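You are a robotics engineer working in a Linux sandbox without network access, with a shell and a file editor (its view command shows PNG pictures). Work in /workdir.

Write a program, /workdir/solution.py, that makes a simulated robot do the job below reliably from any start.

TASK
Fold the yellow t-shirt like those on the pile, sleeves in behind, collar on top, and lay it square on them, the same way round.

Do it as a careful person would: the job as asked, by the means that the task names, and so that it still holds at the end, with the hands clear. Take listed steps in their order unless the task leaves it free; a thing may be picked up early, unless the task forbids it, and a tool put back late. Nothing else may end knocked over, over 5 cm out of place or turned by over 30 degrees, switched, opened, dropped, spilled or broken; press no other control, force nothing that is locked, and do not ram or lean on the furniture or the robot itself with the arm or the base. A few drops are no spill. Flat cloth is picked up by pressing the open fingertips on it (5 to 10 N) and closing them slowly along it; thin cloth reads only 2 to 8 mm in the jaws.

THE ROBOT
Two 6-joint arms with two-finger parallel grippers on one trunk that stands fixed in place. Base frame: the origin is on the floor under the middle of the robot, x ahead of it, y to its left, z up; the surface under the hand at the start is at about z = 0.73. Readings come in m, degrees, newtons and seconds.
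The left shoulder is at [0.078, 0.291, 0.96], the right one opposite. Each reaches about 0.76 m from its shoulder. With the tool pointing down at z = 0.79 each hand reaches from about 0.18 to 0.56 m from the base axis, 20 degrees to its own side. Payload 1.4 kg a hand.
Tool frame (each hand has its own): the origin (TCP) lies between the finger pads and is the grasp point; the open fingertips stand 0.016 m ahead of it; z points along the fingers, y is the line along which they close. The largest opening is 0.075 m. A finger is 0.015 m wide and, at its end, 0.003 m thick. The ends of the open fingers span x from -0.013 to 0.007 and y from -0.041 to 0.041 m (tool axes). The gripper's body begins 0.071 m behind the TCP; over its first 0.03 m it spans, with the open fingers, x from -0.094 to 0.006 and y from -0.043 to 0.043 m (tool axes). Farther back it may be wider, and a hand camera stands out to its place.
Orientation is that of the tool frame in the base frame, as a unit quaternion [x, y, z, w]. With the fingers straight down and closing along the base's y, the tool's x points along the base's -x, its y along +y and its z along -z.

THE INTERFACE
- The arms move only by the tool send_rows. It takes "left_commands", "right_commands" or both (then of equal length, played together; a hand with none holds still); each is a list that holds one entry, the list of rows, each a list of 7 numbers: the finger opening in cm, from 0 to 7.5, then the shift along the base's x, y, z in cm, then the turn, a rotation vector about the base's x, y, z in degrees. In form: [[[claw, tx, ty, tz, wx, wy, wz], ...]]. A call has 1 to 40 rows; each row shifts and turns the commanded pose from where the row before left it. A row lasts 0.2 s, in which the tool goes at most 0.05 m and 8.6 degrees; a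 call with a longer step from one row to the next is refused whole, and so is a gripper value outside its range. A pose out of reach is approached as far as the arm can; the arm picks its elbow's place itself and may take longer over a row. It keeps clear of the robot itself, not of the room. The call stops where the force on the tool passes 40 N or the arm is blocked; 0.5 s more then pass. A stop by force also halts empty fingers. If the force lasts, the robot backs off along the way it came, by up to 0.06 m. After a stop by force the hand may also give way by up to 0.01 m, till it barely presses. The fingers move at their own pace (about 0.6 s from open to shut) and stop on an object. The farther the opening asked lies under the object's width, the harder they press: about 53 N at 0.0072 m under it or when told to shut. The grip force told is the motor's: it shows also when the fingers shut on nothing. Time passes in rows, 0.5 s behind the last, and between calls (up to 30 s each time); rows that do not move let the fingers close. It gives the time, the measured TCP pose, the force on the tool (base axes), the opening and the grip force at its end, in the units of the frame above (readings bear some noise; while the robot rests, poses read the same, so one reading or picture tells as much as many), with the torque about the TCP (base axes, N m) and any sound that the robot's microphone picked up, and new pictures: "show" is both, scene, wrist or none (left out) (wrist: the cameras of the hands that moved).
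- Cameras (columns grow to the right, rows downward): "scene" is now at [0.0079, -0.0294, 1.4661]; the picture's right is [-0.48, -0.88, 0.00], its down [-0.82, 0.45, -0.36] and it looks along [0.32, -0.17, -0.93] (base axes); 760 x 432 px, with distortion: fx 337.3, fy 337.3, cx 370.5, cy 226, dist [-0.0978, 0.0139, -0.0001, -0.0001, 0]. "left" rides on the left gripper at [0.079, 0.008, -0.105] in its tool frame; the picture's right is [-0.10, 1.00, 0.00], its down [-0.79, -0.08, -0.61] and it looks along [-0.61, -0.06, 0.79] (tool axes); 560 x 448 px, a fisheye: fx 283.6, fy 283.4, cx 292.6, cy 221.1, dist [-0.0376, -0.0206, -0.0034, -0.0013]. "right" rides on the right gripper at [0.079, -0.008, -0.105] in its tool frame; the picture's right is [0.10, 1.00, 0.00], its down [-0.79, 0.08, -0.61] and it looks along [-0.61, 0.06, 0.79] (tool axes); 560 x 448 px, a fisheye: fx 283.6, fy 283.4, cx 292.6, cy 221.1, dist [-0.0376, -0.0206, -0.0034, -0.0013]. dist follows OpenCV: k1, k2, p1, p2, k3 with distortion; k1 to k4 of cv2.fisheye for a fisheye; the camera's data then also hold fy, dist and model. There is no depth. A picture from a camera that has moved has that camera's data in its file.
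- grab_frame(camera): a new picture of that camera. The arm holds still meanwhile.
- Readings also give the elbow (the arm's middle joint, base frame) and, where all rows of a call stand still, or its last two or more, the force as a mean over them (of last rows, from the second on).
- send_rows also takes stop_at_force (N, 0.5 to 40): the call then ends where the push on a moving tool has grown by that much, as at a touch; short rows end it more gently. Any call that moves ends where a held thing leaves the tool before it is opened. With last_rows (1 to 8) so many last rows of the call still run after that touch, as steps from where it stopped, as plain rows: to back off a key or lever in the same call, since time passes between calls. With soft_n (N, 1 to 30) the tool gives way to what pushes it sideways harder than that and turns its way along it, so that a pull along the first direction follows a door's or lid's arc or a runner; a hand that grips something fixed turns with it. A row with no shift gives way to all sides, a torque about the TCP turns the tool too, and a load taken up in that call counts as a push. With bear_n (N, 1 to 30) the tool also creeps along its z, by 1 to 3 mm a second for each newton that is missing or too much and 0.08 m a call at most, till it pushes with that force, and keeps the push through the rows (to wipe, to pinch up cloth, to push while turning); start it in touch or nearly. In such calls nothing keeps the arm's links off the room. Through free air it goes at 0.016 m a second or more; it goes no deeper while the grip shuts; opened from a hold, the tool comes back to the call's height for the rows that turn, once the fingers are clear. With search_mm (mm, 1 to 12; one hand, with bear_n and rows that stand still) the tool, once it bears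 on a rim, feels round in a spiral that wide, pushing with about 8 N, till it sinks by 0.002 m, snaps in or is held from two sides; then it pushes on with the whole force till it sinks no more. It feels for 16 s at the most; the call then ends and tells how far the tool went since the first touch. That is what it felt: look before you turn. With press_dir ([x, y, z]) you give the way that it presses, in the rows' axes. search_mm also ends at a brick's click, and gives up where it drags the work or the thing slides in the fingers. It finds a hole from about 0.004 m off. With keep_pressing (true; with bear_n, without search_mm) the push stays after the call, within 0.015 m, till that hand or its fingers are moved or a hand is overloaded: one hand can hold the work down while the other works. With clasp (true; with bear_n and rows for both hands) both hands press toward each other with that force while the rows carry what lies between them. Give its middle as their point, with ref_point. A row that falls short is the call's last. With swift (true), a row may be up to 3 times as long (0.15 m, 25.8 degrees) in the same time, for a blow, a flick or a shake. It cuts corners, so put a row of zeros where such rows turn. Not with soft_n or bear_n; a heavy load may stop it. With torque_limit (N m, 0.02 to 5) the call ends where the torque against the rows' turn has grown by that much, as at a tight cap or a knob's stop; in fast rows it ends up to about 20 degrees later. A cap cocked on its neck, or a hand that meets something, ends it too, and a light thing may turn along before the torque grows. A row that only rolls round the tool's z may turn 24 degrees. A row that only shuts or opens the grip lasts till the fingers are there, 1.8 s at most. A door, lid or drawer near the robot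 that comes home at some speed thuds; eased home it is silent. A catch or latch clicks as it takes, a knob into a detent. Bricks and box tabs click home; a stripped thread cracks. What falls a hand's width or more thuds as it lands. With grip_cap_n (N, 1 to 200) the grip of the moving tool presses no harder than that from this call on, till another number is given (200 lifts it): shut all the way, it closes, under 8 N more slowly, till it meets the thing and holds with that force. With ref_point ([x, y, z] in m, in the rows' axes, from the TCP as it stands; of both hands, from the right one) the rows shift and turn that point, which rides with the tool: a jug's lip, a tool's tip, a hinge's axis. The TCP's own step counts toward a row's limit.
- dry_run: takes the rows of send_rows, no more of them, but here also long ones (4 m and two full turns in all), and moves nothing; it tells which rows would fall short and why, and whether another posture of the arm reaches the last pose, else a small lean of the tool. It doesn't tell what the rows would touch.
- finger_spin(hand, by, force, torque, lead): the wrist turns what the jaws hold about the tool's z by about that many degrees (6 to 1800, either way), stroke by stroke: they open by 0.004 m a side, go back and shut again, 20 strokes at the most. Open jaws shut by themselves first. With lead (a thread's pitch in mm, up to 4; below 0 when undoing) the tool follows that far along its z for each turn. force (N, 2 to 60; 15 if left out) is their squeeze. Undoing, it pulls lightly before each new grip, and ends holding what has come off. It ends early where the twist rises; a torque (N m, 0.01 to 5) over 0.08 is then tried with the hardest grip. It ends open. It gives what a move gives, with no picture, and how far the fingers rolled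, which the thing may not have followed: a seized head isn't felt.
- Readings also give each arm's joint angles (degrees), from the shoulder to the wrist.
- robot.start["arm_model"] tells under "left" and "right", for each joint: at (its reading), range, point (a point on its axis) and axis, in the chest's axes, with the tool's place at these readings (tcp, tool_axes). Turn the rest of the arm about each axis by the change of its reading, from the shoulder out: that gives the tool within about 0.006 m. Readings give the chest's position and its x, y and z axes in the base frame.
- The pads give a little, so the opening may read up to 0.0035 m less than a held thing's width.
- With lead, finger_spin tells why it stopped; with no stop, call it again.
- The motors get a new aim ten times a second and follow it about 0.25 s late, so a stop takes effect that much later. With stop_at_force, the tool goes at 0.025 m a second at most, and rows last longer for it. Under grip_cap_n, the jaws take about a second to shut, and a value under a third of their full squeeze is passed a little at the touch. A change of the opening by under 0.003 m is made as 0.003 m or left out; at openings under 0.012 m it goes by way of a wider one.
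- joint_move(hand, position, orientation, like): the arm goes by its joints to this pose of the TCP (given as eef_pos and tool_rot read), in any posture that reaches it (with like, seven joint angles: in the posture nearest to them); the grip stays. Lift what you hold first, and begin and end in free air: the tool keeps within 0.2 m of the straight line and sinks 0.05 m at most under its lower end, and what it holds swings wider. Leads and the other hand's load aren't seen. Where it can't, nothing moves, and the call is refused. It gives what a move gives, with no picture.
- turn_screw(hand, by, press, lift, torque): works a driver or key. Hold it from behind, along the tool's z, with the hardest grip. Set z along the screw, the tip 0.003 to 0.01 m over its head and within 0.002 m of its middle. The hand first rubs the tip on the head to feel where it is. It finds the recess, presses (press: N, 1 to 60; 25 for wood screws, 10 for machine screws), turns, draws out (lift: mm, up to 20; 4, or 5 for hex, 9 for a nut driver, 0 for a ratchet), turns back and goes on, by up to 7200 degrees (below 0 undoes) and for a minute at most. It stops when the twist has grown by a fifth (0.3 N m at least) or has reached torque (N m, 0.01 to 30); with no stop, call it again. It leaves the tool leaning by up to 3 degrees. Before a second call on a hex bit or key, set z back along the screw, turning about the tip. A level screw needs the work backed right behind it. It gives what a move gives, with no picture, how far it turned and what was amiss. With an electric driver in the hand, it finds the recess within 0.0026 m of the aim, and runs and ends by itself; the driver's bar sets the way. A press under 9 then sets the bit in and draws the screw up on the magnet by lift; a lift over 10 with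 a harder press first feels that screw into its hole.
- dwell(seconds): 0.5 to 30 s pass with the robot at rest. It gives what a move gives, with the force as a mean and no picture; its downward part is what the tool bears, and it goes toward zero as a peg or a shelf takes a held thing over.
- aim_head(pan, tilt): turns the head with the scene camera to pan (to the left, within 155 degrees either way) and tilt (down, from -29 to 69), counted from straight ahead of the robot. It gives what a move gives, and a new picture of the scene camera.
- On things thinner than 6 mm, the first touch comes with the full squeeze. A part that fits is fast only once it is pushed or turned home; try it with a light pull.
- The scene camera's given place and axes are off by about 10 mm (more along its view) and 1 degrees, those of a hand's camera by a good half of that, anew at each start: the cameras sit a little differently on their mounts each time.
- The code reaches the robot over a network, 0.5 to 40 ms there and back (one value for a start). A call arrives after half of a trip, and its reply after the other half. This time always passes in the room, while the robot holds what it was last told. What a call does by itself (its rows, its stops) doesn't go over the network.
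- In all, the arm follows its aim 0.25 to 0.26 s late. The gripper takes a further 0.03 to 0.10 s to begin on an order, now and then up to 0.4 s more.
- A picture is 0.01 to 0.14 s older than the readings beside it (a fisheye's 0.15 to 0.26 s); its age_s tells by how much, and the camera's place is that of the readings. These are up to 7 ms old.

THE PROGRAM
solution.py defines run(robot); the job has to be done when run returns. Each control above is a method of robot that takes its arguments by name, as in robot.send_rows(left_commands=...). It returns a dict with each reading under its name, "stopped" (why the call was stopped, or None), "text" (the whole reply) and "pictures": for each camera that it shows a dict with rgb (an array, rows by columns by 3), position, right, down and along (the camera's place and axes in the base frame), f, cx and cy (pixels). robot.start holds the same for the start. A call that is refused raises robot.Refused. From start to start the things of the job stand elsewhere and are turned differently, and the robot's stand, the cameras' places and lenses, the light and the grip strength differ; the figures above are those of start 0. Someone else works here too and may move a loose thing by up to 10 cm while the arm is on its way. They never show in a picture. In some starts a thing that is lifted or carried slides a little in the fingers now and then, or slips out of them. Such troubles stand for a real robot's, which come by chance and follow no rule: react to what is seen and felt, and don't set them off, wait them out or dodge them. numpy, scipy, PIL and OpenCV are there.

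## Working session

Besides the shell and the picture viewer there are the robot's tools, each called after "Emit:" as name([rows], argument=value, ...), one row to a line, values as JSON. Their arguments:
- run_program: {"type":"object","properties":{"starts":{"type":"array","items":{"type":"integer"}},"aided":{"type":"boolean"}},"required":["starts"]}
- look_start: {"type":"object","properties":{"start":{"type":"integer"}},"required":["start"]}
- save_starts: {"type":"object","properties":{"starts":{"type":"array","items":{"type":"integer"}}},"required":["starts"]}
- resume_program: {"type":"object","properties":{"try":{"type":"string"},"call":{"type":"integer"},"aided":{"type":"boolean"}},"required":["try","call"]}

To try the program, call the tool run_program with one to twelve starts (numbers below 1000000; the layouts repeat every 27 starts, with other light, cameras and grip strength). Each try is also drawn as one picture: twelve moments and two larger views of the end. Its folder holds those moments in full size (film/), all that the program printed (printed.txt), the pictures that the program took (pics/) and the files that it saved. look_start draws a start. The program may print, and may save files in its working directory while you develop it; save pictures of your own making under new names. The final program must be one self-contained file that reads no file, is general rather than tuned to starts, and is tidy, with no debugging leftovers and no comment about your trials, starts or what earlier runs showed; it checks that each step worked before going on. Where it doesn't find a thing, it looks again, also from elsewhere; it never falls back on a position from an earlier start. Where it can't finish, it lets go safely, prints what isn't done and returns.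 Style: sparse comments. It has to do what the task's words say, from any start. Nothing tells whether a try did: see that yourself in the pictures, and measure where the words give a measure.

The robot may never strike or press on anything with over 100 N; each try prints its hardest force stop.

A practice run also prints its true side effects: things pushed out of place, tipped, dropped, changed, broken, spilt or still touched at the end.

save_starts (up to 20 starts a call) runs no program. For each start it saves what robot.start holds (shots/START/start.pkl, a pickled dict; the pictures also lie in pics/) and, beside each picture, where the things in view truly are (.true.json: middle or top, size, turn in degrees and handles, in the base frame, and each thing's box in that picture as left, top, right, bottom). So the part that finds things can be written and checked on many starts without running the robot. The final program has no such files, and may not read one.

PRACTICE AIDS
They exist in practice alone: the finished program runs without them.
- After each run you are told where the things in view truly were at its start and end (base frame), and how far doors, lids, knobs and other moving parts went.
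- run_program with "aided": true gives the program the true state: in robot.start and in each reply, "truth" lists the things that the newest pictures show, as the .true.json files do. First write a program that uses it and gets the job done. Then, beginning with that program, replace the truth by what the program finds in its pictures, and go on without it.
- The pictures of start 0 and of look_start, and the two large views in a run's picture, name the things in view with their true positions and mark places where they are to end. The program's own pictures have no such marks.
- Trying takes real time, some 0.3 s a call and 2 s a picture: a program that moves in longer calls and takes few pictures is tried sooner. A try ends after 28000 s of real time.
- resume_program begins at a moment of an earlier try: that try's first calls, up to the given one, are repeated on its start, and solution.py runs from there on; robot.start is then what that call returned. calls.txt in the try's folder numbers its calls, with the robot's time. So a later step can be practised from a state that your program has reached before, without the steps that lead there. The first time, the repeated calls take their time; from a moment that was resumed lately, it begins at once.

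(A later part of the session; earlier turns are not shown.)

```bash
cd /workdir && cat src/4_job.py
```

```text
# ---------------------------------------------------------------- the job

LOOKOUTS = [(0, 69, 0.33), (14, 69, 0.42), (-10, 64, 0.42)]  # head pan, head tilt, hands' distance from the middle
UPRIGHT, CARRYING, PUSHING = (1.5, 1, 30), (4, 3, 0.5), (6, 1, 6)
OPENING = 4.0
ALL_LAYERS = 0.0055
PILE_HALF = A([0.1, 0.09])


class Job:
    crease = {'far': 0.076, 'near': 0.088}
    fold, grip, depth = 0.175, 0.108, 0.04
    ahead, height, level, behind = 0.11, 0.15, 0.12, 0.12
    inset, opening = 0.022, 6.8
    lay = ((0.015, 0.09), (0.012, 0.045), (0, 0.016))
    sweep = 2.0

    def __init__(self, robot):
        self.robot, self.arms = robot, Arms(robot)
        self.eye, self.lens = np.zeros(3), {h: np.zeros(3) for h in SIDE}
        self.room = self.scene = self.mark = self.home = None
        self.lookout, self.wary = 0, True

    # ---- looking

    def aim_head(self):
        pan, tilt, _ = LOOKOUTS[self.lookout]
        self.robot.aim_head(pan=pan, tilt=tilt)

    def look(self):
        """Parks the hands out of the way and takes a scene picture."""
        arms, wide = self.arms, LOOKOUTS[self.lookout][2]
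        park = Stop({h: A([0.36, wide * s, 1.08]) for h, s in SIDE.items()}, dict.fromkeys(SIDE, (0, 50, 0)))
        if not arms.go([park], 'scene'):
            arms.go([Stop({h: arms.tip(h) + [-0.02, 0.03 * s, 0.02] for h, s in SIDE.items()}), park])
            arms.last = self.robot.grab_frame(camera='scene')
        self.scene = arms.last['pictures']['scene']

    def view(self, height):
        return View(dict(self.scene, position=self.scene['position'] + self.eye), height)

    def survey(self):
        """Finds the shirt, the pile and the wall; the shirt's size sets the scene camera's distance right."""
        self.eye = np.zeros(3)
        view = self.view(0.003)
        fits = [(*view.flat_shirt(mark), mark) for mark in view.prints()]
        if len(fits) < 2 or max(f[1] for f in fits) < 0.6:
            raise Unseen('the flat shirt and the pile are not both seen')
        shirt, _, scale, self.mark = max(fits, key=lambda f: f[1])
        self.eye = (self.scene['position'] - shirt.at(PRINT)) * (1 / scale - 1)
        view = self.view(0.003)
        shirt = view.flat_shirt(self.find(view))[0]
        pile = self.find_pile(~morph(drawn(shirt), cv2.MORPH_DILATE, 25))[0]
        self.room = Room(self.arms.drift, view.wall(shirt), pile)

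    def find(self, view):
        """The print of the shirt being folded."""
        marks = view.prints()
        if self.room and marks:
            nearest = min(marks, key=self.room.pile.distance)
            if len(marks) > 1 or nearest.distance(self.room.pile) < 0.08:
                marks.remove(nearest)
        mark = min(marks, key=self.mark.distance, default=None)
        if mark is None or mark.distance(self.mark) > 0.3:
            raise Unseen("the shirt's print is not seen")
        self.mark = mark
        return mark

    def find_pile(self, where=True):
        """The pile's frame (origin in its middle), its print and its layers."""
        self.find(self.view(0.01))
        view = self.view(PILE_HEIGHT - 0.002)
        mark = max(view.prints(), key=self.mark.distance, default=self.mark)
        if mark.distance(self.mark) < 0.12:
            raise Unseen('the pile is not seen')
        mask = view.garment(mark) & where & (np.linalg.norm(mark.local(GRID), axis=2) < 0.16)
        frame = view.straightened(mark, mask, -0.035, 0.075)
        far = np.percentile(frame.local(GRID[mask])[:, 0], 99.7)
        return frame.moved(far - 0.085, 0.002), mark, view.print_layers(0.002) + [Layer(0, mask, view.height, 0.012)]

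    def cloth(self, height):
        """The places (u, v) that the shirt covers, seen from its print."""
        view = self.view(height)
        mark = self.find(view)
        return mark.local(GRID[view.garment(mark)]).T

    def picture(self, hand):
        cam = self.arms.last['pictures'].get(hand) or self.robot.grab_frame(camera=hand)['pictures'][hand]
        return cam, *self.arms.read(hand), self.arms.gap(hand)

    def correct(self, hands, layers, most=0.04):
        """Sets the hands' drift from their cameras, which also shows whether the cloth is still where it was seen."""
        for hand in hands:
            cam, tip, R, gap = self.picture(hand)
            cam = dict(cam, position=cam['position'] + R.apply(self.lens[hand]))
            drift, share = locate(cam, tip, R, gap, layers, self.arms.drift[hand], most / 3)
            note('locate', hand, drift - self.arms.drift[hand], share)  # DEBUG
            if share > 0.55 and np.linalg.norm(drift - self.arms.drift[hand]) < most:
                self.arms.drift[hand] = drift + (tip - self.arms.aim[hand][0]) * [0.6, 0.6, 0]
            elif self.wary:
                raise Again('the cloth is not where it was seen')

    @staticmethod
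    def flat_layers(view, shirt, folded):
        def open_side(P):
            return shirt.local(P)[:, 1] * folded < 0.02

        return [Layer(0, drawn(shirt), 0.004, 0.002, open_side)] + view.print_layers(0.003)

    def calibrate(self):
        """Holds the fingers over plain cloth, to see where they are for their cameras and on the map."""
        view = self.view(0.003)
        shirt = view.flat_shirt(self.find(view))[0]
        angles, todo = dict.fromkeys(SIDE, (shirt.heading, 0, 0)), list(SIDE)
        for u, v, z in ((0.08, 0.095, 0.06), (0.12, 0.09, 0.035)):
            self.arms.go(self.room.route([Stop({h: shirt.at(u, v * s, z) for h, s in SIDE.items()}, angles, 5.0)]), 'wrist')
            for hand in list(todo):
                shift = lens_shift(*self.picture(hand))
                if shift is not None:
                    self.lens[hand] = shift
                    todo.remove(hand)
            if not todo:
                break
        note('lens', self.lens)  # DEBUG
        self.correct(SIDE, self.flat_layers(view, shirt, 0), 0.06)

    # ---- gripping

    def holds(self, hand):
        """Thin cloth reads about 2 mm when squeezed hard, and more when it is not."""
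        return 0.02 > self.arms.gap(hand) > (0.0013 if self.arms.last[hand + '_finger_force'] > 25 else 0.002)

    def pinch(self, tips, angles, opening=OPENING, wanted=0.0):
        """Presses the open fingers on the cloth and closes them slowly along it."""
        todo = list(tips)
        for press in (8, 10.5, 13):
            touch = {h: tips[h] + UP * 0.004 for h in todo}
            path = [Stop(touch, angles, rows=2), Stop(touch, press=press, rows=2)]
            for i, claw in enumerate(np.arange(opening - 0.45, 1.2, -0.45)):
                path.append(Stop(touch, claw=claw, press=press + 0.3 * (i % 2 == 0)))
            self.arms.must(path + [Stop(touch, claw=0, press=press + 0.6)])
            todo = [h for h in todo if not self.holds(h) or self.arms.gap(h) < wanted and press < 13]
            if not todo:
                return
            touch = {h: touch[h] for h in todo}
            above = {h: p + UP * 0.012 for h, p in touch.items()}
            self.arms.must([Stop(touch, claw=opening, press=2, rows=3), Stop(above, rows=2)])
        raise Again('the fingers do not take the cloth')

    def lift(self, path, show=None):
        """Plays a path with cloth in both hands; where one has lost it, the other puts it back."""
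        start = Stop({h: self.arms.tip(h) + UP * 0.01 for h in SIDE}, self.arms.angles(), step=0.02)
        if not (self.arms.go(path, show) and all(self.holds(h) for h in SIDE)):
            self.arms.go([start])
            raise Again('the shirt slipped from the fingers')

    def let_go(self, way=0.0):
        """Opens the fingers, draws them back along themselves, then up and apart."""
        arms, angles = self.arms, self.arms.angles()
        tips = {h: arms.tip(h) + way for h in SIDE}
        opening = Stop({h: tips[h] + UP * 0.002 for h in SIDE}, claw={h: max(3.0, arms.claw[h]) for h in SIDE}, rows=3)
        drawn_out = {h: tips[h] - arms.aim[h][1].apply([0, 0, 0.035]) for h in SIDE}
        clear = {h: A([min(p[0], self.room.wall - 0.14), p[1] + 0.1 * SIDE[h], p[2] + 0.06]) for h, p in drawn_out.items()}
        easy = {h: a * [1, 1, 0.3] for h, a in angles.items()}
        arms.go([opening] + self.room.route([Stop(drawn_out, angles, rows=2), Stop(clear, easy)], guess=angles))

    # ---- the sides

    def span(self, shirt, side, near):
        """Where along a crease to grip, and how far back the hands must go to pass the sill on their way up."""
        x, slope = shirt.at(0, side * 0.08)[0], shirt.e[0]
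        room = (self.room.wall - 0.112 - x) / slope
        far = np.clip(room, np.clip(room + 0.022, 0.3, 0.33), 0.35)
        back = max(0, far - room)
        return {'near': np.clip((0.236 + self.arms.drift[near][0] - x) / slope + back, 0.028, 0.07), 'far': far}, back

    def first_side(self, shirt):
        """The side to begin with, and where that fold should leave the shirt for the other side's."""
        middle = shirt.at(0.19)
        side = 1 if middle[1] < 0 else -1
        y = side * max(side * middle[1] + 0.02, 0)
        if side > 0:
            y = max(middle[1] + 0.02, min(y, self.room.pile.origin[1] - 0.29))
        shift = abs(y - middle[1])
        slack = np.degrees((shift - 0.015) / 0.17)
        x = np.clip(middle[0], min(0.4, self.room.wall - 0.262), self.room.wall - 0.262)
        x = min(x, middle[0] + 0.25 * shift)
        return side, Frame((x, y), shirt.heading - np.clip(shirt.heading, -slack, slack)).moved(-0.19)

    def fold_side(self, folded):
        """Lifts the shirt along a crease till the side hangs free, and lays it down again over that side."""
        arms, room, view = self.arms, self.room, self.view(0.003)
        shirt = view.flat_shirt(self.find(view), folded)[0]
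        side, goal = (-folded, shirt.moved(0, -folded * 0.008)) if folded else self.first_side(shirt)
        near = 'left' if side > 0 else 'right'
        far = other(near)
        span, back = self.span(shirt, side, near)
        goal = goal.moved(-back if folded else -self.span(goal, side, near)[1])
        note('side', side, far, shirt.origin, shirt.heading, goal.origin, goal.heading, span, back)  # DEBUG
        yaw = dict.fromkeys(SIDE, 0.0)

        def crease(frame, v=0.0, z=0.0, taut=0.002, **options):
            tips = {far: frame.at(span['far'] + taut, side * (self.crease['far'] + v), z),
                    near: frame.at(span['near'] - taut, side * (self.crease['near'] + v), z)}
            angles = {far: (frame.heading + yaw[far], 32, 0), near: (frame.heading + yaw[near], -8, -side * 40)}
            return Stop(tips, angles, **options)

        both = room.postures(crease(goal, 0, 0.04, 0), {near: (2, 1, 1), far: (4, 1, 6)})[0]
        yaw = {h: both[h][0] - goal.heading for h in SIDE}
        stiff = {near: (8, 1, 1), far: (8, 1, 6)}
        stop = crease(shirt, taut=0)
        tips, upright = stop.tips, {h: (*a[:2], 0) for h, a in stop.angles.items()}
        hover = tips[far] + [-0.03, 0.02 * SIDE[far], 0.05]
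        aside = hover + [0.01, 0.13 * SIDE[far], 0.04]
        held = tips[near] + UP * 0.018
        layers = self.flat_layers(view, shirt, folded)

        # The hand at the hem grips first and leans away, to make room for the other arm.
        arms.must(room.route([Stop({near: tips[near] + UP * 0.03, far: aside}, upright, OPENING)], (3, 1, 3)), 'wrist')
        self.correct([near], layers[:1])
        angles = room.postures(Stop({near: tips[near]}, upright), (8, 1, 30))[0]
        arms.must([Stop({near: held}, angles)])
        self.pinch({near: tips[near]}, angles)
        angles = room.postures(Stop({near: held, far: tips[far]}, stop.angles), {**stiff, far: (8, 1, 30)})[0]
        arms.must([Stop({near: held}, {near: angles[near] * [1, 1, 0.5]}, rows=2),
                   Stop({near: held, far: (aside + hover) / 2}, angles),
                   *room.route([Stop({near: held, far: hover}, angles, step=0.03)], stiff)], 'wrist')
        self.correct([far], layers)
        arms.must([Stop({near: held, far: tips[far] + UP * 0.018}, angles)])
        self.pinch({far: tips[far]}, angles)

        top = 0.148 if folded else 0.158
        start, peak = crease(shirt.moved(-back)), crease(goal, -top, top)
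        rise = [Stop({h: p + (peak.tips[h] - p) * [f ** 1.3, f ** 1.3, f] for h, p in start.tips.items()},
                     peak.angles, step=0.025, rows=3 if f < 0.3 else 1) for f in (0.16, 0.45, 0.7, 1)]
        arc = ((0.012 - top, top - 0.004), (0.035 - top, top - 0.022), (-0.075, 0.085), (-0.035, 0.045), (-0.008, 0.022),
               (0, 0.015))
        fall = [crease(goal, v, z, step=0.017) for v, z in arc]
        room.route(rise + fall, stiff, arms.angles())
        self.lift(rise)
        arms.go(fall)
        self.let_go(goal.n * side * 0.008)
        self.look()
        return side

    def side_is_under(self, side):
        u, v = self.cloth(0.006)
        note('beyond', np.sum((v * side > 0.125) & (v * side < 0.2)) * RES ** 2 * 1e4)  # DEBUG
        return np.sum((v * side > 0.125) & (v * side < 0.2)) * RES ** 2 < 0.004

    # ---- the lower half

    def fold_half(self):
        """Lifts the middle of the strip and lays the chest over the lower half."""
        arms, room, view = self.arms, self.room, self.view(0.008)
        mark = self.find(view)
        mask = view.garment(mark)
        strip = view.straightened(mark, mask, -0.22, 0.07).moved(self.fold - PRINT)
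        note('strip', strip.origin, strip.heading, view.sides(strip, mask, [-0.16, -0.09, 0, 0.09, 0.16]))  # DEBUG
        edges = dict(zip(SIDE, np.median(view.sides(strip, mask, [-0.015, 0, 0.015]), 0)))

        def stop(u, z, apart=0.0, step=0.02, **options):
            tips = {h: strip.at(u, edges[h] + s * (apart - self.inset), z) for h, s in SIDE.items()}
            return Stop(tips, {h: (strip.heading - 90 * s, 28, 0) for h, s in SIDE.items()}, step=step, **options)

        tips, angles = stop(0, 0).tips, room.postures(stop(0, 0), UPRIGHT)[0]
        approach = room.route([stop(0, 0.1, 0.07, 0.04, claw=self.opening)], guess=angles)
        arms.must(approach + [Stop(stop(0, 0.035).tips, angles)], 'wrist')
        self.correct(SIDE, view.print_layers(0.003) + [Layer(0, mask, view.height, 0.004)])
        self.pinch(tips, angles, self.opening, ALL_LAYERS)

        x, top = [p[0] for p in tips.values()], self.height
        ahead = min(self.ahead, room.wall - 0.11 - max(x))
        behind = min(self.behind, min(x) - max(d[0] for d in arms.drift.values()) - 0.225)
        bend = max(ahead - self.level, 0.08 - behind)
        rise = [stop(0, 0.03, rows=3), stop(0.3 * ahead, 0.65 * top), stop(0.7 * ahead, 0.93 * top), stop(ahead, top)]
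        fall = [stop(u, z, step=0.018) for u, z in ((bend, top - 0.003), ((bend - behind) / 2, 0.57 * top), (-behind, 0.02))]
        note('half', ahead, bend, behind)  # DEBUG
        room.route(rise + fall, guess=angles)
        self.lift(rise)
        arms.go(fall)
        self.let_go(-strip.e * 0.008)
        self.look()

    def half_is_under(self, _):
        u, v = self.cloth(0.015)
        note('length', np.ptp(u[abs(v) < 0.07]))  # DEBUG
        return np.ptp(u[abs(v) < 0.07]) < 0.27

    # ---- the pile

    @staticmethod
    def carrying(frame, u, z, half, tilt, lean=35, **options):
        tips = {h: frame.at(u, s * half, z) for h, s in SIDE.items()}
        return Stop(tips, {h: (frame.heading, tilt[h], -s * lean) for h, s in SIDE.items()}, **options)

    def effort(self, pile):
        """How awkward it is for both hands to stand over a pile here, and the tilts that they need for it."""
        room, level = Room(self.arms.drift, self.room.wall, pile), dict.fromkeys(SIDE, 12)
        high, low = (room.postures(self.carrying(pile, u, PILE_HEIGHT + z, 0.055, level), (3, 1.2, 0.7))
                     for u, z in ((0.015, 0.09), (0.005, 0.016)))
        return max(high[2], low[2]), {h: a[1] for h, a in low[0].items()}

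    def reachable_place(self, pile):
        """The nearest place for the pile where the right hand reaches over it, short of the folded shirt."""
        packet = self.cloth(0.015)[1].max()
        corners = PILE_HALF * [[1, -1], [-1, -1]]
        places = []
        for d in (0, *np.arange(0.025, 0.21, 0.015)):
            place = pile.moved(-0.31 * d, -0.95 * d, -np.clip(pile.heading, 0, min(12, 240 * d)))
            if d and min(self.mark.local(place.at(*c))[1] for c in corners) < packet + 0.04:
                break
            places.append((self.effort(place)[0], d, place))
            if places[-1][0] < (450 if d else 900 if self.home else 560):
                break
        note('effort', A([p[:2] for p in places]).T)  # DEBUG
        return min(places)[2]

    def push_pile(self, goal, layers=None):
        """Slides the pile by its foot, with both fingertips of the left hand."""
        arms, room, pile = self.arms, self.room, self.room.pile
        du, dv = pile.local(goal.origin)
        side = -np.sign(dv)
        u = np.clip((side * PILE_HALF[1] * du + 0.0053 * np.radians(goal.heading - pile.heading)) / dv, -0.035, 0.035)

        def stop(frame, gap, z, **options):
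            return Stop({'left': frame.at(u, side * (PILE_HALF[1] + gap), z)},
                        {'left': (frame.heading + 90 * side, -12, 0)}, 7.5, **options)

        arms.must(room.route([stop(pile, 0.045, 0.15), stop(pile, 0.04, 0.06)], PUSHING), layers and 'wrist')
        if layers:
            self.correct(['left'], layers)
        self.home = self.home or pile
        low = 0.01 - np.clip(arms.read('left')[0][2] - arms.aim['left'][0][2], -0.012, 0.008)
        path = room.route([stop(pile, 0.03, low, step=0.02), stop(pile, 0, low, step=0.012)], PUSHING)
        for share in (0.5, 1):
            room.pile = pile.toward(goal, share)
            path += room.route([stop(room.pile, 0, low, step=0.012)], PUSHING)
        arms.go(path)
        arms.go(room.route([stop(goal, 0.025, 0.02, step=0.02), stop(goal, 0.04, 0.15)], PUSHING))
        self.look()

    def bring_pile(self):
        """Gives the pile's print and layers, once it lies within both hands' reach."""
        for left in (2, 1, 0):
            self.room.pile, mark, layers = self.find_pile()
            place = self.reachable_place(self.room.pile)
            note('pile', self.room.pile.origin, self.room.pile.heading, place.origin, place.heading)  # DEBUG
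            if place.distance(self.room.pile) < 0.01 or not left:
                return mark, layers
            self.push_pile(place, layers)

    def gather(self, edges, heading, tilt, layers):
        """One finger comes down inside each side edge; the other sweeps in along the mat, under all layers."""
        arms, wide, extra = self.arms, self.depth + 0.016, dict.fromkeys(SIDE, 0)

        def stop(hands, gap, press=0.0, z=0.0, out=0.0, **options):
            tips, angles = {}, {}
            for h in hands:
                lean = np.interp(gap, [0.015, wide], [30, 12]) + extra[h]
                across, up, _ = unit(lean) * gap / 2
                tips[h] = edges[h] - unit(heading + 90) * SIDE[h] * (self.depth - out - across) + UP * (0.003 + z + up)
                angles[h] = heading, tilt[h], -lean * SIDE[h]
            return Stop(tips, angles, 100 * gap if gap > 0.01 else 0, press, **options)

        arms.must(self.room.route([stop(SIDE, wide, z=0.12, out=0.05)]) + [stop(SIDE, wide, z=0.045, out=0.01)], 'wrist')
        self.correct(SIDE, layers)
        todo, press = list(SIDE), self.sweep
        for left in (3, 2, 1, 0):
            path = [stop(todo, wide, z=0.03), stop(todo, wide, rows=3), stop(todo, wide, press, rows=2)]
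            path += [stop(todo, gap, press) for gap in np.linspace(wide, 0.016, 11)[1:]] + [stop(todo, 0.01, press)]
            if arms.go(path):
                todo = [h for h in todo if not (self.holds(h) and (arms.gap(h) > ALL_LAYERS or not left))]
                if not todo:
                    return
                press += 1.5
                extra.update({h: extra[h] + 2 for h in todo})
            else:
                press -= 2
                extra.update({h: extra[h] - 3 for h in todo})
            arms.go([stop(todo, wide, z=0.012, rows=4), stop(todo, wide, z=0.045)])
        raise Again('the fingers do not take the folded shirt')

    def take_packet(self, tilt):
        """Lifts the folded shirt by both sides; gives the frame between the grips, half their distance and the tilts."""
        view, low = self.view(0.02), self.view(0.012)
        mark = self.find(view)
        mask = low.garment(mark)
        packet = low.straightened(mark, mask, -0.045, 0.06)
        u, v = packet.local(GRID[mask]).T
        packet = packet.moved((u[abs(v) < 0.06].min() + u.max()) / 2 - 0.1 + self.grip)
        note('packet', packet.origin, packet.heading, low.sides(packet, mask, [-0.055, -0.03, 0, 0.03, 0.06]), np.ptp(u))  # DEBUG
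        left, right = np.median(low.sides(packet, mask, [-0.01, 0, 0.01]), 0)
        packet, half = packet.moved(0, (left + right) / 2), (left - right) / 2
        over = self.carrying(packet, 0, 0.05, half, tilt, 12)
        tilt = {h: a[1] for h, a in self.room.postures(over, (30, 1, 30))[0].items()}
        self.gather({h: packet.at(0, s * half) for h, s in SIDE.items()}, packet.heading, tilt,
                    view.print_layers(0.003) + [Layer(0, mask, low.height, 0.006)])
        half, back = half - self.depth + 0.004, min(-0.03, self.room.wall - 0.17 - packet.origin[0])
        rise = [self.carrying(packet, back * 0.3, 0.04, half, tilt, 32, rows=3),
                self.carrying(packet, back * 0.7, 0.1, half, tilt, step=0.025),
                self.carrying(packet, back, 0.17, half, tilt, step=0.025)]
        self.lift(self.room.route(rise, CARRYING), 'scene')
        return packet, back, half, tilt

    def stack(self):
        """Sees where the hands are over the pile, then carries the folded shirt there and lays it down."""
        arms, room = self.arms, self.room
        mark, layers = self.bring_pile()
        pile, on_mat, tilt = room.pile, dict(arms.drift), self.effort(room.pile)[1]
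        above = [self.carrying(pile, u, PILE_HEIGHT + z, half, tilt, claw=1.5)
                 for u, z, half in ((-0.03, 0.15, 0.07), (0, 0.06, 0.052))]
        arms.go(room.route(above, CARRYING), 'wrist')
        self.correct(SIDE, layers)
        on_pile = dict(arms.drift)
        arms.go(above[:1])
        arms.drift.update(on_mat)

        packet, back, half, tilt = self.take_packet(tilt)
        self.scene = arms.last['pictures']['scene']
        now = min(self.view(PILE_HEIGHT - 0.002).prints(), key=mark.distance, default=mark)
        note('pile print', now.distance(mark), now.heading - mark.heading)  # DEBUG
        if 0.015 < now.distance(mark) < 0.12:
            arms.go(room.route([self.carrying(packet, 0, 0.016, half, tilt, step=0.02)], CARRYING))
            raise Again('the pile has been moved')

        path, middle = [], self.grip - 0.103
        for share in (0.33, 0.66, 1):
            frame = packet.moved(back).toward(pile.moved(middle + min(0, room.wall - 0.17 - pile.origin[0])), share)
            path.append(self.carrying(frame, 0, 0.17, half, tilt, step=0.025))
            path[-1].tips = {h: p + (1 - share) * (on_pile[h] - arms.drift[h]) for h, p in path[-1].tips.items()}
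        arms.drift.update(on_pile)
        path += [self.carrying(pile, middle + u, PILE_HEIGHT + z, half, tilt, step=0.015) for u, z in self.lay]
        room.route(path, CARRYING, arms.angles())
        for _ in range(2):
            if arms.go(path):
                break
            path = path[-2:]
        tips, angles = {h: arms.tip(h) for h in SIDE}, arms.angles()

        def apart(v, z, **options):
            return Stop({h: tips[h] + pile.n * s * v + UP * z for h, s in SIDE.items()}, angles, **options)

        away = room.route([apart(0.045, 0.005, rows=3), apart(0.06, 0.06), apart(0.06, 0.13)], guess=angles)
        arms.go([apart(0.012, 0, claw=3.0, rows=3)] + away)
        room.pile_height = 2 * PILE_HEIGHT
        self.look()

    def misfit(self):
        """How far the print on top lies from its place in the middle of the pile."""
        pile = self.room.pile
        top = min(self.view(PILE_HEIGHT + 0.025).prints(), key=pile.distance, default=None)
        if top is None:
            raise Unseen('no print is seen on the pile')
        note('top', pile.local(top.origin), top.heading - pile.heading)  # DEBUG
        return top

    def return_pile(self):
        if self.home and abs(self.room.pile.local(self.home.origin)[1]) > 0.028:
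            self.push_pile(self.home)

    # ---- the whole

    def attempt(self, step, *args, check=None):
        """Where a step fails or finds things otherwise than seen, it lets go, looks again and begins anew."""
        for left in (3, 2, 1, 0):
            self.wary = left > 1
            try:
                result = step(*args)
                if check and not self.attempt(check, result):
                    raise Again('a fold did not take')
                return result
            except Again as why:
                note('AGAIN', why)  # DEBUG
                if not left:
                    raise Unfinished(why)
                if isinstance(why, Unseen):
                    self.lookout = (self.lookout + 1) % len(LOOKOUTS)
                    self.aim_head()
                self.retreat()

    def retreat(self):
        if self.room and min(self.arms.tip(h)[2] for h in SIDE) < TABLE + 0.15:
            self.let_go()
        self.look()

    def work(self):
        self.aim_head()
        self.look()
        self.attempt(self.survey)
        self.attempt(self.calibrate)
        side = self.attempt(self.fold_side, 0, check=self.side_is_under)
        self.attempt(self.fold_side, side, check=self.side_is_under)
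        self.attempt(self.fold_half, check=self.half_is_under)
        self.attempt(self.stack)
        self.attempt(self.misfit)
        self.return_pile()


def run(robot):
    job = Job(robot)
    try:
        job.work()
    except (Unfinished, robot.Refused) as why:
        print('Not done: the shirt is not folded on the pile;', why)
        job.retreat()
```

```bash
cd /workdir && cat src/5_debug.py b.py build.py fake.py
```

```text
import time as _time, json as _json, sys as _sys
_T0 = _time.time()
np.set_printoptions(precision=3, suppress=True, linewidth=200)
def _fmt(v):
    if isinstance(v, np.ndarray): return str(v.round(3).tolist()).replace(', ', ',')
    if isinstance(v, dict): return ' '.join(k[0] + _fmt(x) for k, x in v.items())
    return '%.3f' % v if isinstance(v, float) else str(v)
def log(*a): print(*[_fmt(v) for v in a], file=open('log.txt', 'a'))
def note(tag, *a):
    if tag == 'locate' and hasattr(locate, 'info'):
        x, n = locate.info; return log('   locate', a[0][0], 'change', (a[1][:2] * 1000).round().astype(int), 'd', (x[:3] * 1000).round().astype(int), 'rot', np.degrees(x[3:]).round().astype(int), 'k %.2f n %d' % (a[2], n))
    log('  #' + tag, *a)
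_go, _route, _N = Arms.go, Room.route, [0]
_JOB = []
def _truth(L):
    T = L.get('truth') or []
    t = [t for t in T if t['name'] == 'yellow t-shirt']; p = [t for t in T if t['name'].startswith('folded')]
    if t and p:
        p.sort(key=lambda q: -q['centre'][2]); F = Frame(p[0]['centre'], p[0]['yaw'] + 90); t = t[0]
        if np.linalg.norm(F.local(A(t['centre']))) > 0.1: F = Frame((0, 0), 0)
        try: log('  #truth corners', F.local(A(t['corners'])), 'own', F.local(A(t['own_corners'])), 'neck', F.local(A(t['neck'])), 'top', t['top_z'], 'pile', [(q['centre'][:2], q['yaw'] + 90) for q in p])
        except Exception as e: log('  #truth', repr(e), str(t))
def _logged(s, stops, show=None):
    f = _sys._getframe(1)
    if f.f_code.co_name == 'must': f = f.f_back
    tag = f.f_code.co_name
    if tag == 'look': tag = 'look_' + f.f_back.f_code.co_name
    ok = _go(s, stops, show); L = s.last
    msg = '%-16s r%.0f t%.1f' % (tag[:16], _time.time() - _T0, L['time'])
    for h in SIDE:
        if any(h in k.tips for k in stops):
            p, R = s.read(h); want = [k.tips[h] for k in stops if h in k.tips][-1] - s.drift[h]
            msg += ' | %s %.3f %.3f %.3f (%d %d %d) e%s Fz %.0f g %.1f/%.0f' % (h[0], *p, *angles_of(R), _fmt(((p - want) * 1000).round().astype(int)), L[h + '_wrist_force'][2], L[h + '_finger_gap'] * 1000, L[h + '_finger_force'])
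    log(msg)
    for line in L['text'].split('\n'):
        if line and line.split(':')[0].split('_')[0] not in ('time', 'left', 'right', 'chest position', 'chest axes', 'head pan, tilt', 'stops so far') and 'joints allow' not in line and 'pictures' not in line and 'hardest' not in line: log('    !', line[:200])
    if show and type(s.robot).__name__ != 'Fake':
        from PIL import Image
        _N[0] += 1
        for name, c in L.get('pictures', {}).items():
            f = 'p%02d_%s_%s' % (_N[0], tag, name); d = {k: (v.tolist() if hasattr(v, 'tolist') else v) for k, v in c.items() if k != 'rgb'}
            if name in SIDE: d.update(tip=s.read(name)[0].tolist(), quat=L[name + '_tool_rot'], gap=s.gap(name), drift=s.drift[name].tolist(), lens=_JOB[0].lens[name].tolist())
            else: d.update(eye=_JOB[0].eye.tolist(), truth=L.get('truth'))
            Image.fromarray(c['rgb']).save(f + '.png'); _json.dump(d, open(f + '.json', 'w'))
        if show != 'wrist': _truth(L)
    return ok
def _routed(s, stops, *a, **k):
    _route(s, stops, *a, **k)
    for q in stops:
        o = s.strain(q.tips, A([[q.angles[h] for h in q.tips]]))[0]
        if o.max() > 0.004: log('      posture', _sys._getframe(1).f_code.co_name, q.tips, {h: A(v).round() for h, v in q.angles.items()}, 'bad %.3f' % o.max(), (['reach', 'close', 'q4', 'q6', 'table', 'wall', 'side', 'stand', 'sill', 'pile'] * len(q.tips) + ['arms'])[o.argmax()])
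    return stops
Arms.go, Room.route = _logged, _routed
_init = Job.__init__
def _made(s, robot):
    _init(s, robot); _JOB[:] = [s]
    k = VARIANT.get(round(robot.start['pictures']['scene']['f'], 2) if 'scene' in robot.start['pictures'] else 0, {}); s.__dict__.update(k); log('variant', str(k))
Job.__init__ = _made
from build import build
build()
import sys,glob,pickle,re,os
def build(variants=None,extra='',final=False):
    t=''.join(open(f).read() for f in sorted(glob.glob('/workdir/src/[1-4]*.py')))
    if final: t=''.join(l for l in t.splitlines(True) if '# DEBUG' not in l)
    else:
        V={}
        for s,k in (variants or {}).items(): V[round(pickle.load(open(f'/workdir/shots/{s}/start.pkl','rb'))['pictures']['scene']['f'],2)]=k
        assert len(V)==len(variants or {})
        t+=open('/workdir/src/5_debug.py').read()+'VARIANT = %r\n'%V+extra
    open('/workdir/solution.py','w').write(t)
if __name__=='__main__': build(final='final' in sys.argv)
import pickle, json, sys, glob, os, time, numpy as np
from scipy.spatial.transform import Rotation as Rot
import solution as S, lib
def cam(n,pat):
    c=lib.load(sorted(glob.glob(f'/workdir/runs/022_start{n}/p*{pat}.png'))[0][:-4])
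    for k in ('position','right','down','along'): c[k]=np.array(c[k])
    return c
class Fake:
    fake=1
    class Refused(Exception): pass
    def __init__(s,n):
        s.n=n; s.start=pickle.load(open(f'/workdir/shots/{n}/start.pkl','rb')); s.st=dict(s.start); s.st['text']=''; s.st['stopped']=None; s.k=0
    def aim_head(s,**k): return s.st
    def grab_frame(s,**k): return s.st
    def send_rows(s,**k):
        st=dict(s.st)
        for h in ('left','right'):
            if h+'_commands' in k:
                p=np.array(st[h+'_eef_pos']);R=Rot.from_quat(st[h+'_tool_rot']); rows=k[h+'_commands'][0]
                assert len(rows)<=40
                for r in rows:
                    assert np.linalg.norm(r[1:4])<=5 and np.linalg.norm(r[4:])<=8.6 and 0<=r[0]<=7.5,r
                    p=p+np.array(r[1:4])/100;R=Rot.from_rotvec(r[4:],degrees=True)*R
                st[h+'_eef_pos']=p.round(5).tolist();st[h+'_tool_rot']=R.as_quat().tolist(); st[h+'_finger_gap']=max(0.006,r[0]/100)
        if k.get('show')=='scene':
            st['pictures']={'scene':cam(s.n,['start_scene','op1_park_scene','op2_park_scene','op3_park_scene'][min(s.k,3)])}; s.k+=1
        st['time']+=0.5+0.2*len(rows); s.st=st; return st
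if __name__=='__main__':
    os.chdir('/tmp'); S.Job.correct=lambda *a,**k:None; S.lens_shift=lambda *a:np.zeros(3); S.Job.picture=lambda *a:()
    for n in sys.argv[1:]:
        if os.path.exists('log.txt'): os.remove('log.txt')
        t=time.time(); S.run(Fake(int(n))); L=open('log.txt').read().split('\n')
        print(n,'cpu %.1f'%(time.time()-t),L[-2][:40],*[l[:190] for l in L if '#' in l or 'posture' in l][:24],sep='\n')
```

```bash
cd /workdir && cat rep.py tr.py seq2.py fl.py lg.sh; ls runs | tail -30; ls runs/029_start39 runs/029_start39/film
```

```text
import sys,re
run=sys.argv[1]
for s in sys.argv[2].split(','):
    L=open(f'runs/{run}_start{s}/log.txt').read().split('\n'); out=[]; last=''
    for l in L:
        if l.startswith('    !'):
            m=re.search(r'(left|right).*?(limit at 40|other arm|robot.s body|leant on something, up to \d+|joint \d|blocked|stretch|left the tool|slid)',l); e='!%s:%s'%(last,(m[1][0]+' '+m[2][-12:]) if m else l[5:60])
            if e not in out: out.append(e)
        elif re.search(r' r\d+ t',l):
            last=l[:16].strip()
            if last in('pinch','gather') and re.search(r'g [\d.]+/[1-9]\d',l): out.append(last[0]+' '+','.join(re.findall(r'g ([\d.]+)/\d+',l)))
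        elif '#AGAIN' in l: out.append('AGAIN '+l[9:40])
        elif '#side ' in l: out.append('S'+' '.join(l.split()[1:3]))
        elif 'locate' in l and float(re.search(r'k ([\d.]+)',l)[1])<0.6: out.append('k'+re.search(r'k ([\d.]+)',l)[1])
    print(s,' | '.join(out))
import sys,glob,json,numpy as np,solution as S
run=sys.argv[1]
for s in sys.argv[2].split(','):
    P=sorted(glob.glob(f'runs/{run}_start{s}/p*look*scene.json')); out=s.rjust(3)
    for tag in ('fold_half',''):
        Q=[p for p in P if tag in p]
        if not Q: continue
        T=json.load(open(Q[-1])).get('truth') or []; t=[t for t in T if t['name']=='yellow t-shirt']
        if not t: continue
        t=t[0]; c=np.array(t['corners']); p=sorted([q for q in T if q['name'].startswith('folded')],key=lambda q:-q['centre'][2])
        if t['centre'][2]>0.77: F=S.Frame(p[0]['centre'],p[0]['yaw']+90); base=0.771
        else: F=S.Frame(c.mean(0),0); base=0.73
        c=F.local(c); c=c[np.argsort(c[:,0])]; near,far=c[:2],c[2:]; near=near[np.argsort(-near[:,1])]; far=far[np.argsort(-far[:,1])]
        f=lambda a:'(%s)'%' '.join('%d,%d'%tuple(np.round(q*1000)) for q in np.atleast_2d(a))
        out+=' | near%s far%s hem%s neck%s h%d'%(f(near),f(far),f(F.local(np.array(t['own_corners'][:2]))),f(F.local(np.array(t['neck']))),1000*(t['top_z']-base))
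    print(out)
import sys,glob,json,numpy as np,cv2,lib
from PIL import Image, ImageDraw
run=sys.argv[1]; S=sys.argv[2].split(',')
def norm(a):
    a=a.astype(float); return np.clip((a/np.percentile(a,98))**0.8*235,0,255).astype('u1')
n=200; cols=3 if len(S)>4 else 2; W=Image.new('RGB',((n*3+8)*cols,n*((len(S)+cols-1)//cols)))
for i,s in enumerate(S):
    P=sorted(glob.glob(f'runs/{run}_start{s}/p*look*scene.png'))
    for j,(tag,w) in enumerate((('fold_side',0.22),('fold_half',0.15),('',0.15))):
        Q=[p for p in P if tag in p]
        if not Q: continue
        p=Q[-1]; c=lib.load(p[:-4]); c['position']=np.array(c['position'])+c['eye']; T=c.get('truth') or []
        t=[t for t in T if t['name']=='yellow t-shirt']
        m=np.array(t[0]['centre']) if t else np.array([0.42,0,0.73]) if tag else np.array([0.4,0.36,0.79])
        im=Image.fromarray(norm(lib.topview(c,z=0.735 if m[2]<0.77 else 0.785,x=(m[0]-w,m[0]+w),y=(m[1]-w,m[1]+w),res=2*w/n)))
        ImageDraw.Draw(im).text((3,3),s+' '+p.split('/')[-1][:-10].replace('look_',''),fill='red'); W.paste(im,(i%cols*(n*3+8)+j*n,i//cols*n))
W.save('v/a.png')
import sys,glob,json,re,numpy as np,solution as S
run=sys.argv[1]
for s in sys.argv[2].split(','):
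    P=sorted(glob.glob(f'runs/{run}_start{s}/p*look_fold_side_scene.json')); L=open(f'runs/{run}_start{s}/log.txt').read()
    sides=re.findall(r'#side (-?1) \w+ \[([\d.]+),([-\d.]+),0.73\] ([-\d.]+) \[([\d.]+),([-\d.]+),0.73\] ([-\d.]+) n([\d.]+) f([\d.]+)',L); out=s.rjust(3)+' %2s n%s f%s'%(sides[0][0],sides[-1][7][2:],sides[-1][8][2:])
    for p in (P[0],P[-1]):
        t=[t for t in json.load(open(p))['truth'] if t['name']=='yellow t-shirt'][0]; c=np.array(t['corners']); n=np.array(t['neck']); own=np.array(t['own_corners'])
        if p==P[-1]:
            c=c[np.argsort(c[:,0])]; m=c[:2].mean(0); F=S.Frame(m,S.heading_of(c[2:].mean(0)-m))
        else:
            k=1 if sides[0][0]=='1' else 0; h=own[k]; a=S.heading_of(n-h)-(1 if k else -1)*np.degrees(np.arctan2(0.1505,0.384)); F=S.Frame(n,a).moved(-0.384)
        o=np.round(F.local(own)*1000).astype(int)
        out+=' | hem L%4d,%4d R%4d,%4d slv L%4d,%4d R%4d,%4d h%d'%(*o[0],*o[1],*o[3],*o[2],1000*(t['top_z']-0.73))
    c=np.round(F.local(c)*1000).astype(int); print(out,'w',abs(c[0,1]-c[1,1]),abs(c[2,1]-c[3,1]),'nk',*np.round(F.local(n)*1000).astype(int))
#!/bin/bash
# run start from to
grep -v '^calib\|#lens\|#sides\|^variant\|^look_\|^let_go' runs/$1_start$2/log.txt | sed 's/ \+r[0-9]* t/ t/; s/(the readings.*//; s/Fz /F/g; s/ 0\./ ./g' | cut -c1-170 | sed -n "$3,$4p"
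027_start10
027_start13
027_start14
027_start16
027_start18
027_start19
027_start20
027_start21
027_start3
027_start4
027_start5
027_start7
028_start15
028_start16
028_start17
028_start18
028_start2
028_start7
029_start27
029_start28
029_start29
029_start33
029_start35
029_start36
029_start39
029_start42
029_start44
029_start46
029_start49
029_start51
runs/029_start39:
calls.txt
film
film.png
log.txt
p01_look_work_scene.json
p01_look_work_scene.png
p02_calibrate_left.json
p02_calibrate_left.png
p02_calibrate_right.json
p02_calibrate_right.png
p03_calibrate_left.json
p03_calibrate_left.png
p03_calibrate_right.json
p03_calibrate_right.png
p04_fold_side_left.json
p04_fold_side_left.png
p04_fold_side_right.json
p04_fold_side_right.png
p05_fold_side_left.json
p05_fold_side_left.png
p05_fold_side_right.json
p05_fold_side_right.png
p06_look_fold_side_scene.json
p06_look_fold_side_scene.png
p07_fold_side_left.json
p07_fold_side_left.png
p07_fold_side_right.json
p07_fold_side_right.png
p08_fold_side_left.json
p08_fold_side_left.png
p08_fold_side_right.json
p08_fold_side_right.png
p09_look_fold_side_scene.json
p09_look_fold_side_scene.png
p10_fold_half_left.json
p10_fold_half_left.png
p10_fold_half_right.json
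p10_fold_half_right.png
p11_look_fold_half_scene.json
p11_look_fold_half_scene.png
p12_push_pile_left.json
p12_push_pile_left.png
p13_look_push_pile_scene.json
p13_look_push_pile_scene.png
p14_stack_left.json
p14_stack_left.png
p14_stack_right.json
p14_stack_right.png
p15_gather_left.json
p15_gather_left.png
p15_gather_right.json
p15_gather_right.png
p16_lift_scene.json
p16_lift_scene.png
p17_look_stack_scene.json
p17_look_stack_scene.png
p18_look_push_pile_scene.json
p18_look_push_pile_scene.png
pics
printed.txt
solution.py

runs/029_start39/film:
00_0s.png
01_4s.png
02_24s.png
03_37s.png
04_47s.png
05_64s.png
06_81s.png
07_98s.png
08_107s.png
09_120s.png
10_142s.png
11_148s.png
```

```bash
cd /workdir && cat runs/029_start33/log.txt | cut -c1-260
```

```text
variant {}
look_work        r9 t3.2 | l 0.359 0.329 1.080 (0 49 0) e[-1,-1,0] Fz 2 g 75.0/0 | r 0.359 -0.327 1.079 (0 49 0) e[-1,3,-1] Fz 3 g 75.0/0
  #truth corners [[0.173,-0.125],[0.477,-0.212],[0.488,0.249],[0.18,0.176]] own [[0.18,0.176],[0.173,-0.125],[0.477,-0.212],[0.488,0.249]] neck [0.562,0.017] top 0.739 pile [([0.408, 0.45], 6.0), ([0.402, 0.456], 3.0)]
calibrate        r21 t7.1 | l 0.246 0.111 0.792 (-1 0 0) e[0,4,2] Fz 1 g 50.0/0 | r 0.239 -0.086 0.792 (-1 0 0) e[-2,-4,2] Fz 1 g 50.0/0
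  #lens l[0.002,-0.002,-0.002] r[-0.003,-0.001,0.006]
   locate l change [-6,15] d [-6,15,1] rot [-1,0,-2] k 0.98 n 132
   locate r change [-5,-28] d [-5,-28,0] rot [0,0,-1] k 1.00 n 107
  #side -1 left [0.164,0.015,0.73] -1.438 [0.169,-0.01,0.73] 0.000 n0.068 f0.350 0
fold_side        r30 t10.1 | l 0.491 0.061 0.822 (-7 39 -1) e[-6,-2,2] Fz 1 g 41.0/0 | r 0.237 -0.045 0.761 (5 -10 2) e[1,-1,1] Fz 1 g 41.0/0
   locate r change [-1,6] d [-7,-25,0] rot [-1,0,-1] k 1.00 n 179
fold_side        r33 t11.5 | r 0.235 -0.049 0.750 (6 -16 0) e[-1,1,2] Fz 2 g 41.0/0
pinch            r104 t14.8 | r 0.236 -0.047 0.735 (6 -17 0) e[0,3,1] Fz 7 g 3.6/16
fold_side        r179 t17.8 | l 0.491 -0.064 0.786 (-8 27 -1) e[4,3,6] Fz 0 g 41.0/0 | r 0.235 -0.050 0.748 (7 -10 54) e[0,0,0] Fz 1 g 3.4/15
   locate l change [-2,-5] d [-8,12,3] rot [3,1,0] k 0.94 n 224
fold_side        r224 t19.5 | l 0.516 -0.081 0.752 (-7 34 0) e[-1,3,4] Fz 1 g 41.0/0 | r 0.235 -0.049 0.747 (6 -11 53) e[-1,1,-1] Fz -2 g 3.4/15
pinch            r302 t22.8 | l 0.519 -0.088 0.740 (-8 35 0) e[2,-4,6] Fz 9 g 3.5/8
lift             r364 t26.6 | l 0.522 0.057 0.880 (-4 30 0) e[-4,-1,-8] Fz -1 g 3.5/8 | r 0.240 0.082 0.884 (8 -7 40) e[-1,-3,-4] Fz -1 g 3.4/15
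fold_side        r399 t30.4 | l 0.525 -0.097 0.748 (-4 42 0) e[-1,3,3] Fz 1 g 3.5/8 | r 0.242 -0.071 0.747 (9 -7 51) e[1,2,2] Fz 1 g 3.4/15
let_go           r417 t33.0 | l 0.492 -0.007 0.825 (-4 42 0) e[-1,-1,-6] Fz -1 g 30.5/0 | r 0.246 -0.205 0.824 (8 -9 15) e[-4,1,-3] Fz -0 g 30.0/0
look_fold_side   r422 t35.7 | l 0.367 0.315 1.075 (0 49 0) e[2,-1,-5] Fz 1 g 30.5/0 | r 0.363 -0.301 1.072 (0 48 0) e[-3,4,-8] Fz -1 g 30.0/0
  #truth corners [[0.189,-0.069],[0.547,-0.1],[0.488,0.221],[0.181,0.138]] own [[0.181,0.138],[0.194,-0.045],[0.486,0.012],[0.488,0.221]] neck [0.561,-0.008] top 0.760 pile [([0.408, 0.45], 6.0), ([0.402, 0.456], 3.0)]
  #beyond 0.000
  #side 1 right [0.164,-0.015,0.73] -1.117 [0.164,-0.007,0.73] -1.117 n0.065 f0.349 0
fold_side        r432 t39.4 | l 0.239 0.060 0.763 (-2 -9 0) e[2,2,3] Fz 1 g 39.5/0 | r 0.501 -0.072 0.823 (3 32 0) e[0,-1,3] Fz -0 g 39.1/0
   locate l change [-7,-3] d [-12,10,0] rot [0,-1,-6] k 0.95 n 109
fold_side        r434 t40.9 | l 0.241 0.058 0.750 (-2 -13 0) e[0,-2,2] Fz 1 g 39.5/0
pinch            r455 t43.6 | l 0.243 0.058 0.734 (-2 -14 0) e[1,-2,0] Fz 6 g 3.4/17
fold_side        r493 t46.1 | l 0.244 0.059 0.750 (-3 -11 -49) e[2,-1,2] Fz 1 g 2.9/15 | r 0.493 0.058 0.785 (4 28 0) e[2,-2,5] Fz 0 g 39.1/0
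   locate r change [2,0] d [-4,-25,-4] rot [0,-1,0] k 1.00 n 194
fold_side        r509 t47.6 | l 0.238 0.061 0.746 (-1 -13 -45) e[-3,1,-2] Fz -0 g 2.9/15 | r 0.517 0.077 0.753 (3 32 0) e[-1,-3,5] Fz 0 g 39.1/0
pinch            r545 t50.4 | r 0.519 0.082 0.737 (3 33 0) e[1,2,3] Fz 8 g 3.6/12
lift             r593 t53.8 | l 0.237 -0.078 0.874 (-2 -8 -40) e[0,2,-4] Fz -2 g 2.9/16 | r 0.518 -0.057 0.874 (3 32 0) e[1,3,-4] Fz -1 g 3.6/11
fold_side        r622 t57.5 | l 0.241 0.065 0.749 (-3 -12 -51) e[1,-3,4] Fz 2 g 2.9/16 | r 0.520 0.088 0.750 (4 46 0) e[0,0,5] Fz 1 g 3.6/11
let_go           r634 t60.2 | l 0.245 0.200 0.824 (-2 -14 -15) e[-4,-2,-2] Fz -2 g 30.0/0 | r 0.489 -0.005 0.824 (4 45 0) e[-1,1,-5] Fz -0 g 29.7/0
look_fold_side   r639 t62.9 | l 0.369 0.315 1.072 (0 48 0) e[-2,-4,-8] Fz -2 g 30.0/0 | r 0.363 -0.301 1.075 (0 49 0) e[0,3,-5] Fz -2 g 29.7/0
  #truth corners [[0.192,-0.061],[0.547,-0.086],[0.553,0.091],[0.186,0.079]] own [[0.186,0.023],[0.195,-0.043],[0.479,0.021],[0.469,0.032]] neck [0.559,0.016] top 0.761 pile [([0.408, 0.45], 6.0), ([0.402, 0.456], 3.0)]
  #beyond 0.000
  #strip [0.35,-0.008,0.73] -0.003 [[0.076,-0.072],[0.076,-0.074],[0.08,-0.082],[0.084,-0.084],[0.088,-0.088]]
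fold_half        r647 t67.0 | l 0.361 0.044 0.768 (-89 29 0) e[0,6,3] Fz 1 g 68.0/0 | r 0.352 -0.048 0.767 (89 30 0) e[-2,-5,2] Fz 1 g 68.2/0
   locate l change [5,-8] d [-5,3,1] rot [4,-1,-1] k 0.92 n 220
   locate r change [0,5] d [-3,-21,1] rot [-3,0,-1] k 0.90 n 204
pinch            r700 t71.7 | l 0.362 0.044 0.739 (-89 30 0) e[6,1,5] Fz 11 g 7.1/19 | r 0.357 -0.044 0.738 (89 31 0) e[3,0,4] Fz 10 g 7.8/22
  #half 0.110 -0.010 0.120
lift             r749 t75.0 | l 0.466 0.051 0.881 (-89 28 0) e[0,8,1] Fz -1 g 7.0/18 | r 0.462 -0.047 0.882 (89 28 0) e[-2,-3,2] Fz 0 g 7.6/21
fold_half        r795 t78.9 | l 0.242 0.039 0.758 (-89 33 0) e[6,-4,8] Fz 4 g 7.0/18 | r 0.239 -0.040 0.755 (90 32 0) e[5,4,5] Fz 2 g 7.6/21
let_go           r812 t81.2 | l 0.229 0.161 0.841 (-90 31 0) e[1,-1,1] Fz -1 g 30.0/0 | r 0.230 -0.160 0.841 (90 32 0) e[4,3,1] Fz -0 g 30.5/0
look_fold_half   r817 t84.1 | l 0.365 0.321 1.081 (-1 50 0) e[0,-3,1] Fz -3 g 30.0/0 | r 0.363 -0.303 1.078 (0 50 0) e[0,3,-2] Fz -2 g 30.5/0
  #truth corners [[0.218,-0.075],[0.399,-0.103],[0.409,0.095],[0.228,0.082]] own [[0.363,0.055],[0.353,-0.072],[0.363,0.013],[0.349,0.026]] neck [0.418,0.012] top 0.772 pile [([0.408, 0.45], 6.0), ([0.402, 0.456], 3.0)]
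  #length 0.212
  #effort [[17845.914,568.879,307.699],[0.0,0.025,0.04]]
  #pile [0.394,0.433,0.73] 4.864 [0.385,0.394,0.73] 0.000
push_pile        r825 t89.6 | l 0.427 0.561 0.798 (94 7 0) e[3,2,8] Fz 1 g 74.9/0
   locate l change [-13,-31] d [-18,-24,2] rot [-3,2,-2] k 0.93 n 183
push_pile        r830 t92.9 | l 0.439 0.526 0.735 (91 -9 -1) e[2,18,3] Fz 2 g 74.8/0
push_pile        r832 t95.0 | l 0.435 0.544 0.874 (89 -3 0) e[-1,-3,-6] Fz 0 g 74.9/0
look_push_pile   r837 t98.1 | l 0.377 0.356 1.081 (1 49 0) e[0,3,1] Fz 1 g 74.9/0 | r 0.364 -0.303 1.080 (0 50 0) e[0,2,0] Fz -2 g 30.5/0
  #truth corners [[0.218,-0.075],[0.399,-0.103],[0.409,0.095],[0.228,0.082]] own [[0.363,0.055],[0.353,-0.072],[0.363,0.013],[0.349,0.026]] neck [0.418,0.012] top 0.772 pile [([0.41, 0.419], 4.0), ([0.404, 0.423], 1.0)]
  #effort [[572.291],[0.0]]
  #pile [0.396,0.401,0.73] 2.550 [0.396,0.401,0.73] 2.550
stack            r846 t103.6 | l 0.405 0.478 0.835 (2 11 -34) e[-5,2,4] Fz 1 g 14.8/0 | r 0.399 0.375 0.831 (2 31 64) e[-3,1,0] Fz 2 g 15.5/0
   locate l change [3,3] d [-14,-20,0] rot [-1,-1,0] k 0.93 n 223
   locate r change [-11,-1] d [-15,-26,-2] rot [-2,1,-1] k 0.99 n 249
stack            r849 t105.8 | l 0.380 0.484 0.915 (2 11 -27) e[1,-5,-6] Fz -1 g 14.8/0 | r 0.388 0.353 0.906 (1 29 53) e[3,-1,-15] Fz -0 g 15.5/0
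  #packet [0.316,-0.009,0.73] -2.545 [[0.085,-0.086],[0.09,-0.09],[0.093,-0.097],[0.097,-0.096],[0.096,-0.1]] 0.208
gather           r856 t109.8 | l 0.341 0.103 0.791 (-2 12 -12) e[5,-1,7] Fz 2 g 56.4/0 | r 0.319 -0.077 0.789 (-2 21 12) e[4,2,6] Fz 2 g 56.0/0
   locate l change [4,24] d [-13,1,-1] rot [3,-1,0] k 0.94 n 231
   locate r change [-7,4] d [-11,-20,-2] rot [-4,0,-3] k 0.99 n 243
gather           r910 t114.6 | l 0.332 0.044 0.745 (-3 13 -30) e[4,-4,9] Fz 8 g 6.9/52 | r 0.328 -0.047 0.742 (-1 22 30) e[6,4,7] Fz 7 g 6.9/14
lift             r947 t117.0 | l 0.299 0.053 0.892 (-1 11 -33) e[1,4,-8] Fz -2 g 6.9/53 | r 0.292 -0.051 0.893 (-2 21 34) e[1,-2,-7] Fz -1 g 6.6/13
  #truth corners [[0.218,-0.077],[0.357,-0.098],[0.378,0.086],[0.221,0.088]] own [[0.336,0.056],[0.322,-0.057],[0.335,0.007],[0.325,0.033]] neck [0.385,0.013] top 0.911 pile [([0.41, 0.419], 4.0), ([0.404, 0.423], 1.0)]
  #pile print 0.000 -0.020
stack            r1057 t124.6 | l 0.419 0.482 0.791 (1 12 -33) e[4,3,4] Fz 1 g 6.7/52 | r 0.427 0.369 0.803 (0 31 75) e[7,2,16] Fz 3 g 6.4/13
stack            r1096 t127.4 | l 0.412 0.536 0.908 (5 13 -21) e[0,-3,-9] Fz -1 g 29.7/0 | r 0.425 0.311 0.916 (-1 30 74) e[2,4,-1] Fz -2 g 30.0/0
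look_stack       r1105 t131.2 | l 0.377 0.348 1.081 (0 49 0) e[0,-1,1] Fz 1 g 29.7/0 | r 0.379 -0.304 1.074 (0 49 0) e[2,1,-6] Fz -2 g 30.0/0
  #truth corners [[0.091,-0.087],[0.086,0.105],[-0.058,0.103],[-0.06,-0.066]] own [[0.05,0.073],[0.052,-0.057],[0.071,0.017],[0.046,0.044]] neck [0.107,0.035] top 0.820 pile [([0.406, 0.403], -1.0), ([0.401, 0.41], -3.0)]
  #top [0.008,0.023] 0.174
push_pile        r1108 t135.3 | l 0.428 0.286 0.795 (-87 -11 0) e[3,-4,5] Fz 1 g 74.6/0
push_pile        r1124 t138.1 | l 0.429 0.356 0.734 (-85 -11 0) e[4,-7,0] Fz 1 g 74.8/0
push_pile        r1131 t139.8 | l 0.427 0.322 0.872 (-85 -11 -1) e[-2,-1,-8] Fz -2 g 74.6/0
look_push_pile   r1137 t142.9 | l 0.378 0.345 1.080 (0 49 0) e[1,-5,0] Fz 0 g 74.6/0 | r 0.379 -0.304 1.075 (0 49 0) e[2,1,-5] Fz -1 g 30.0/0
  #truth corners [[-0.058,-0.063],[0.095,-0.082],[0.084,0.108],[-0.06,0.107]] own [[0.051,0.079],[0.056,-0.052],[0.071,0.023],[0.046,0.048]] neck [0.108,0.042] top 0.819 pile [([0.397, 0.439], 5.0), ([0.393, 0.443], 3.0)]
```

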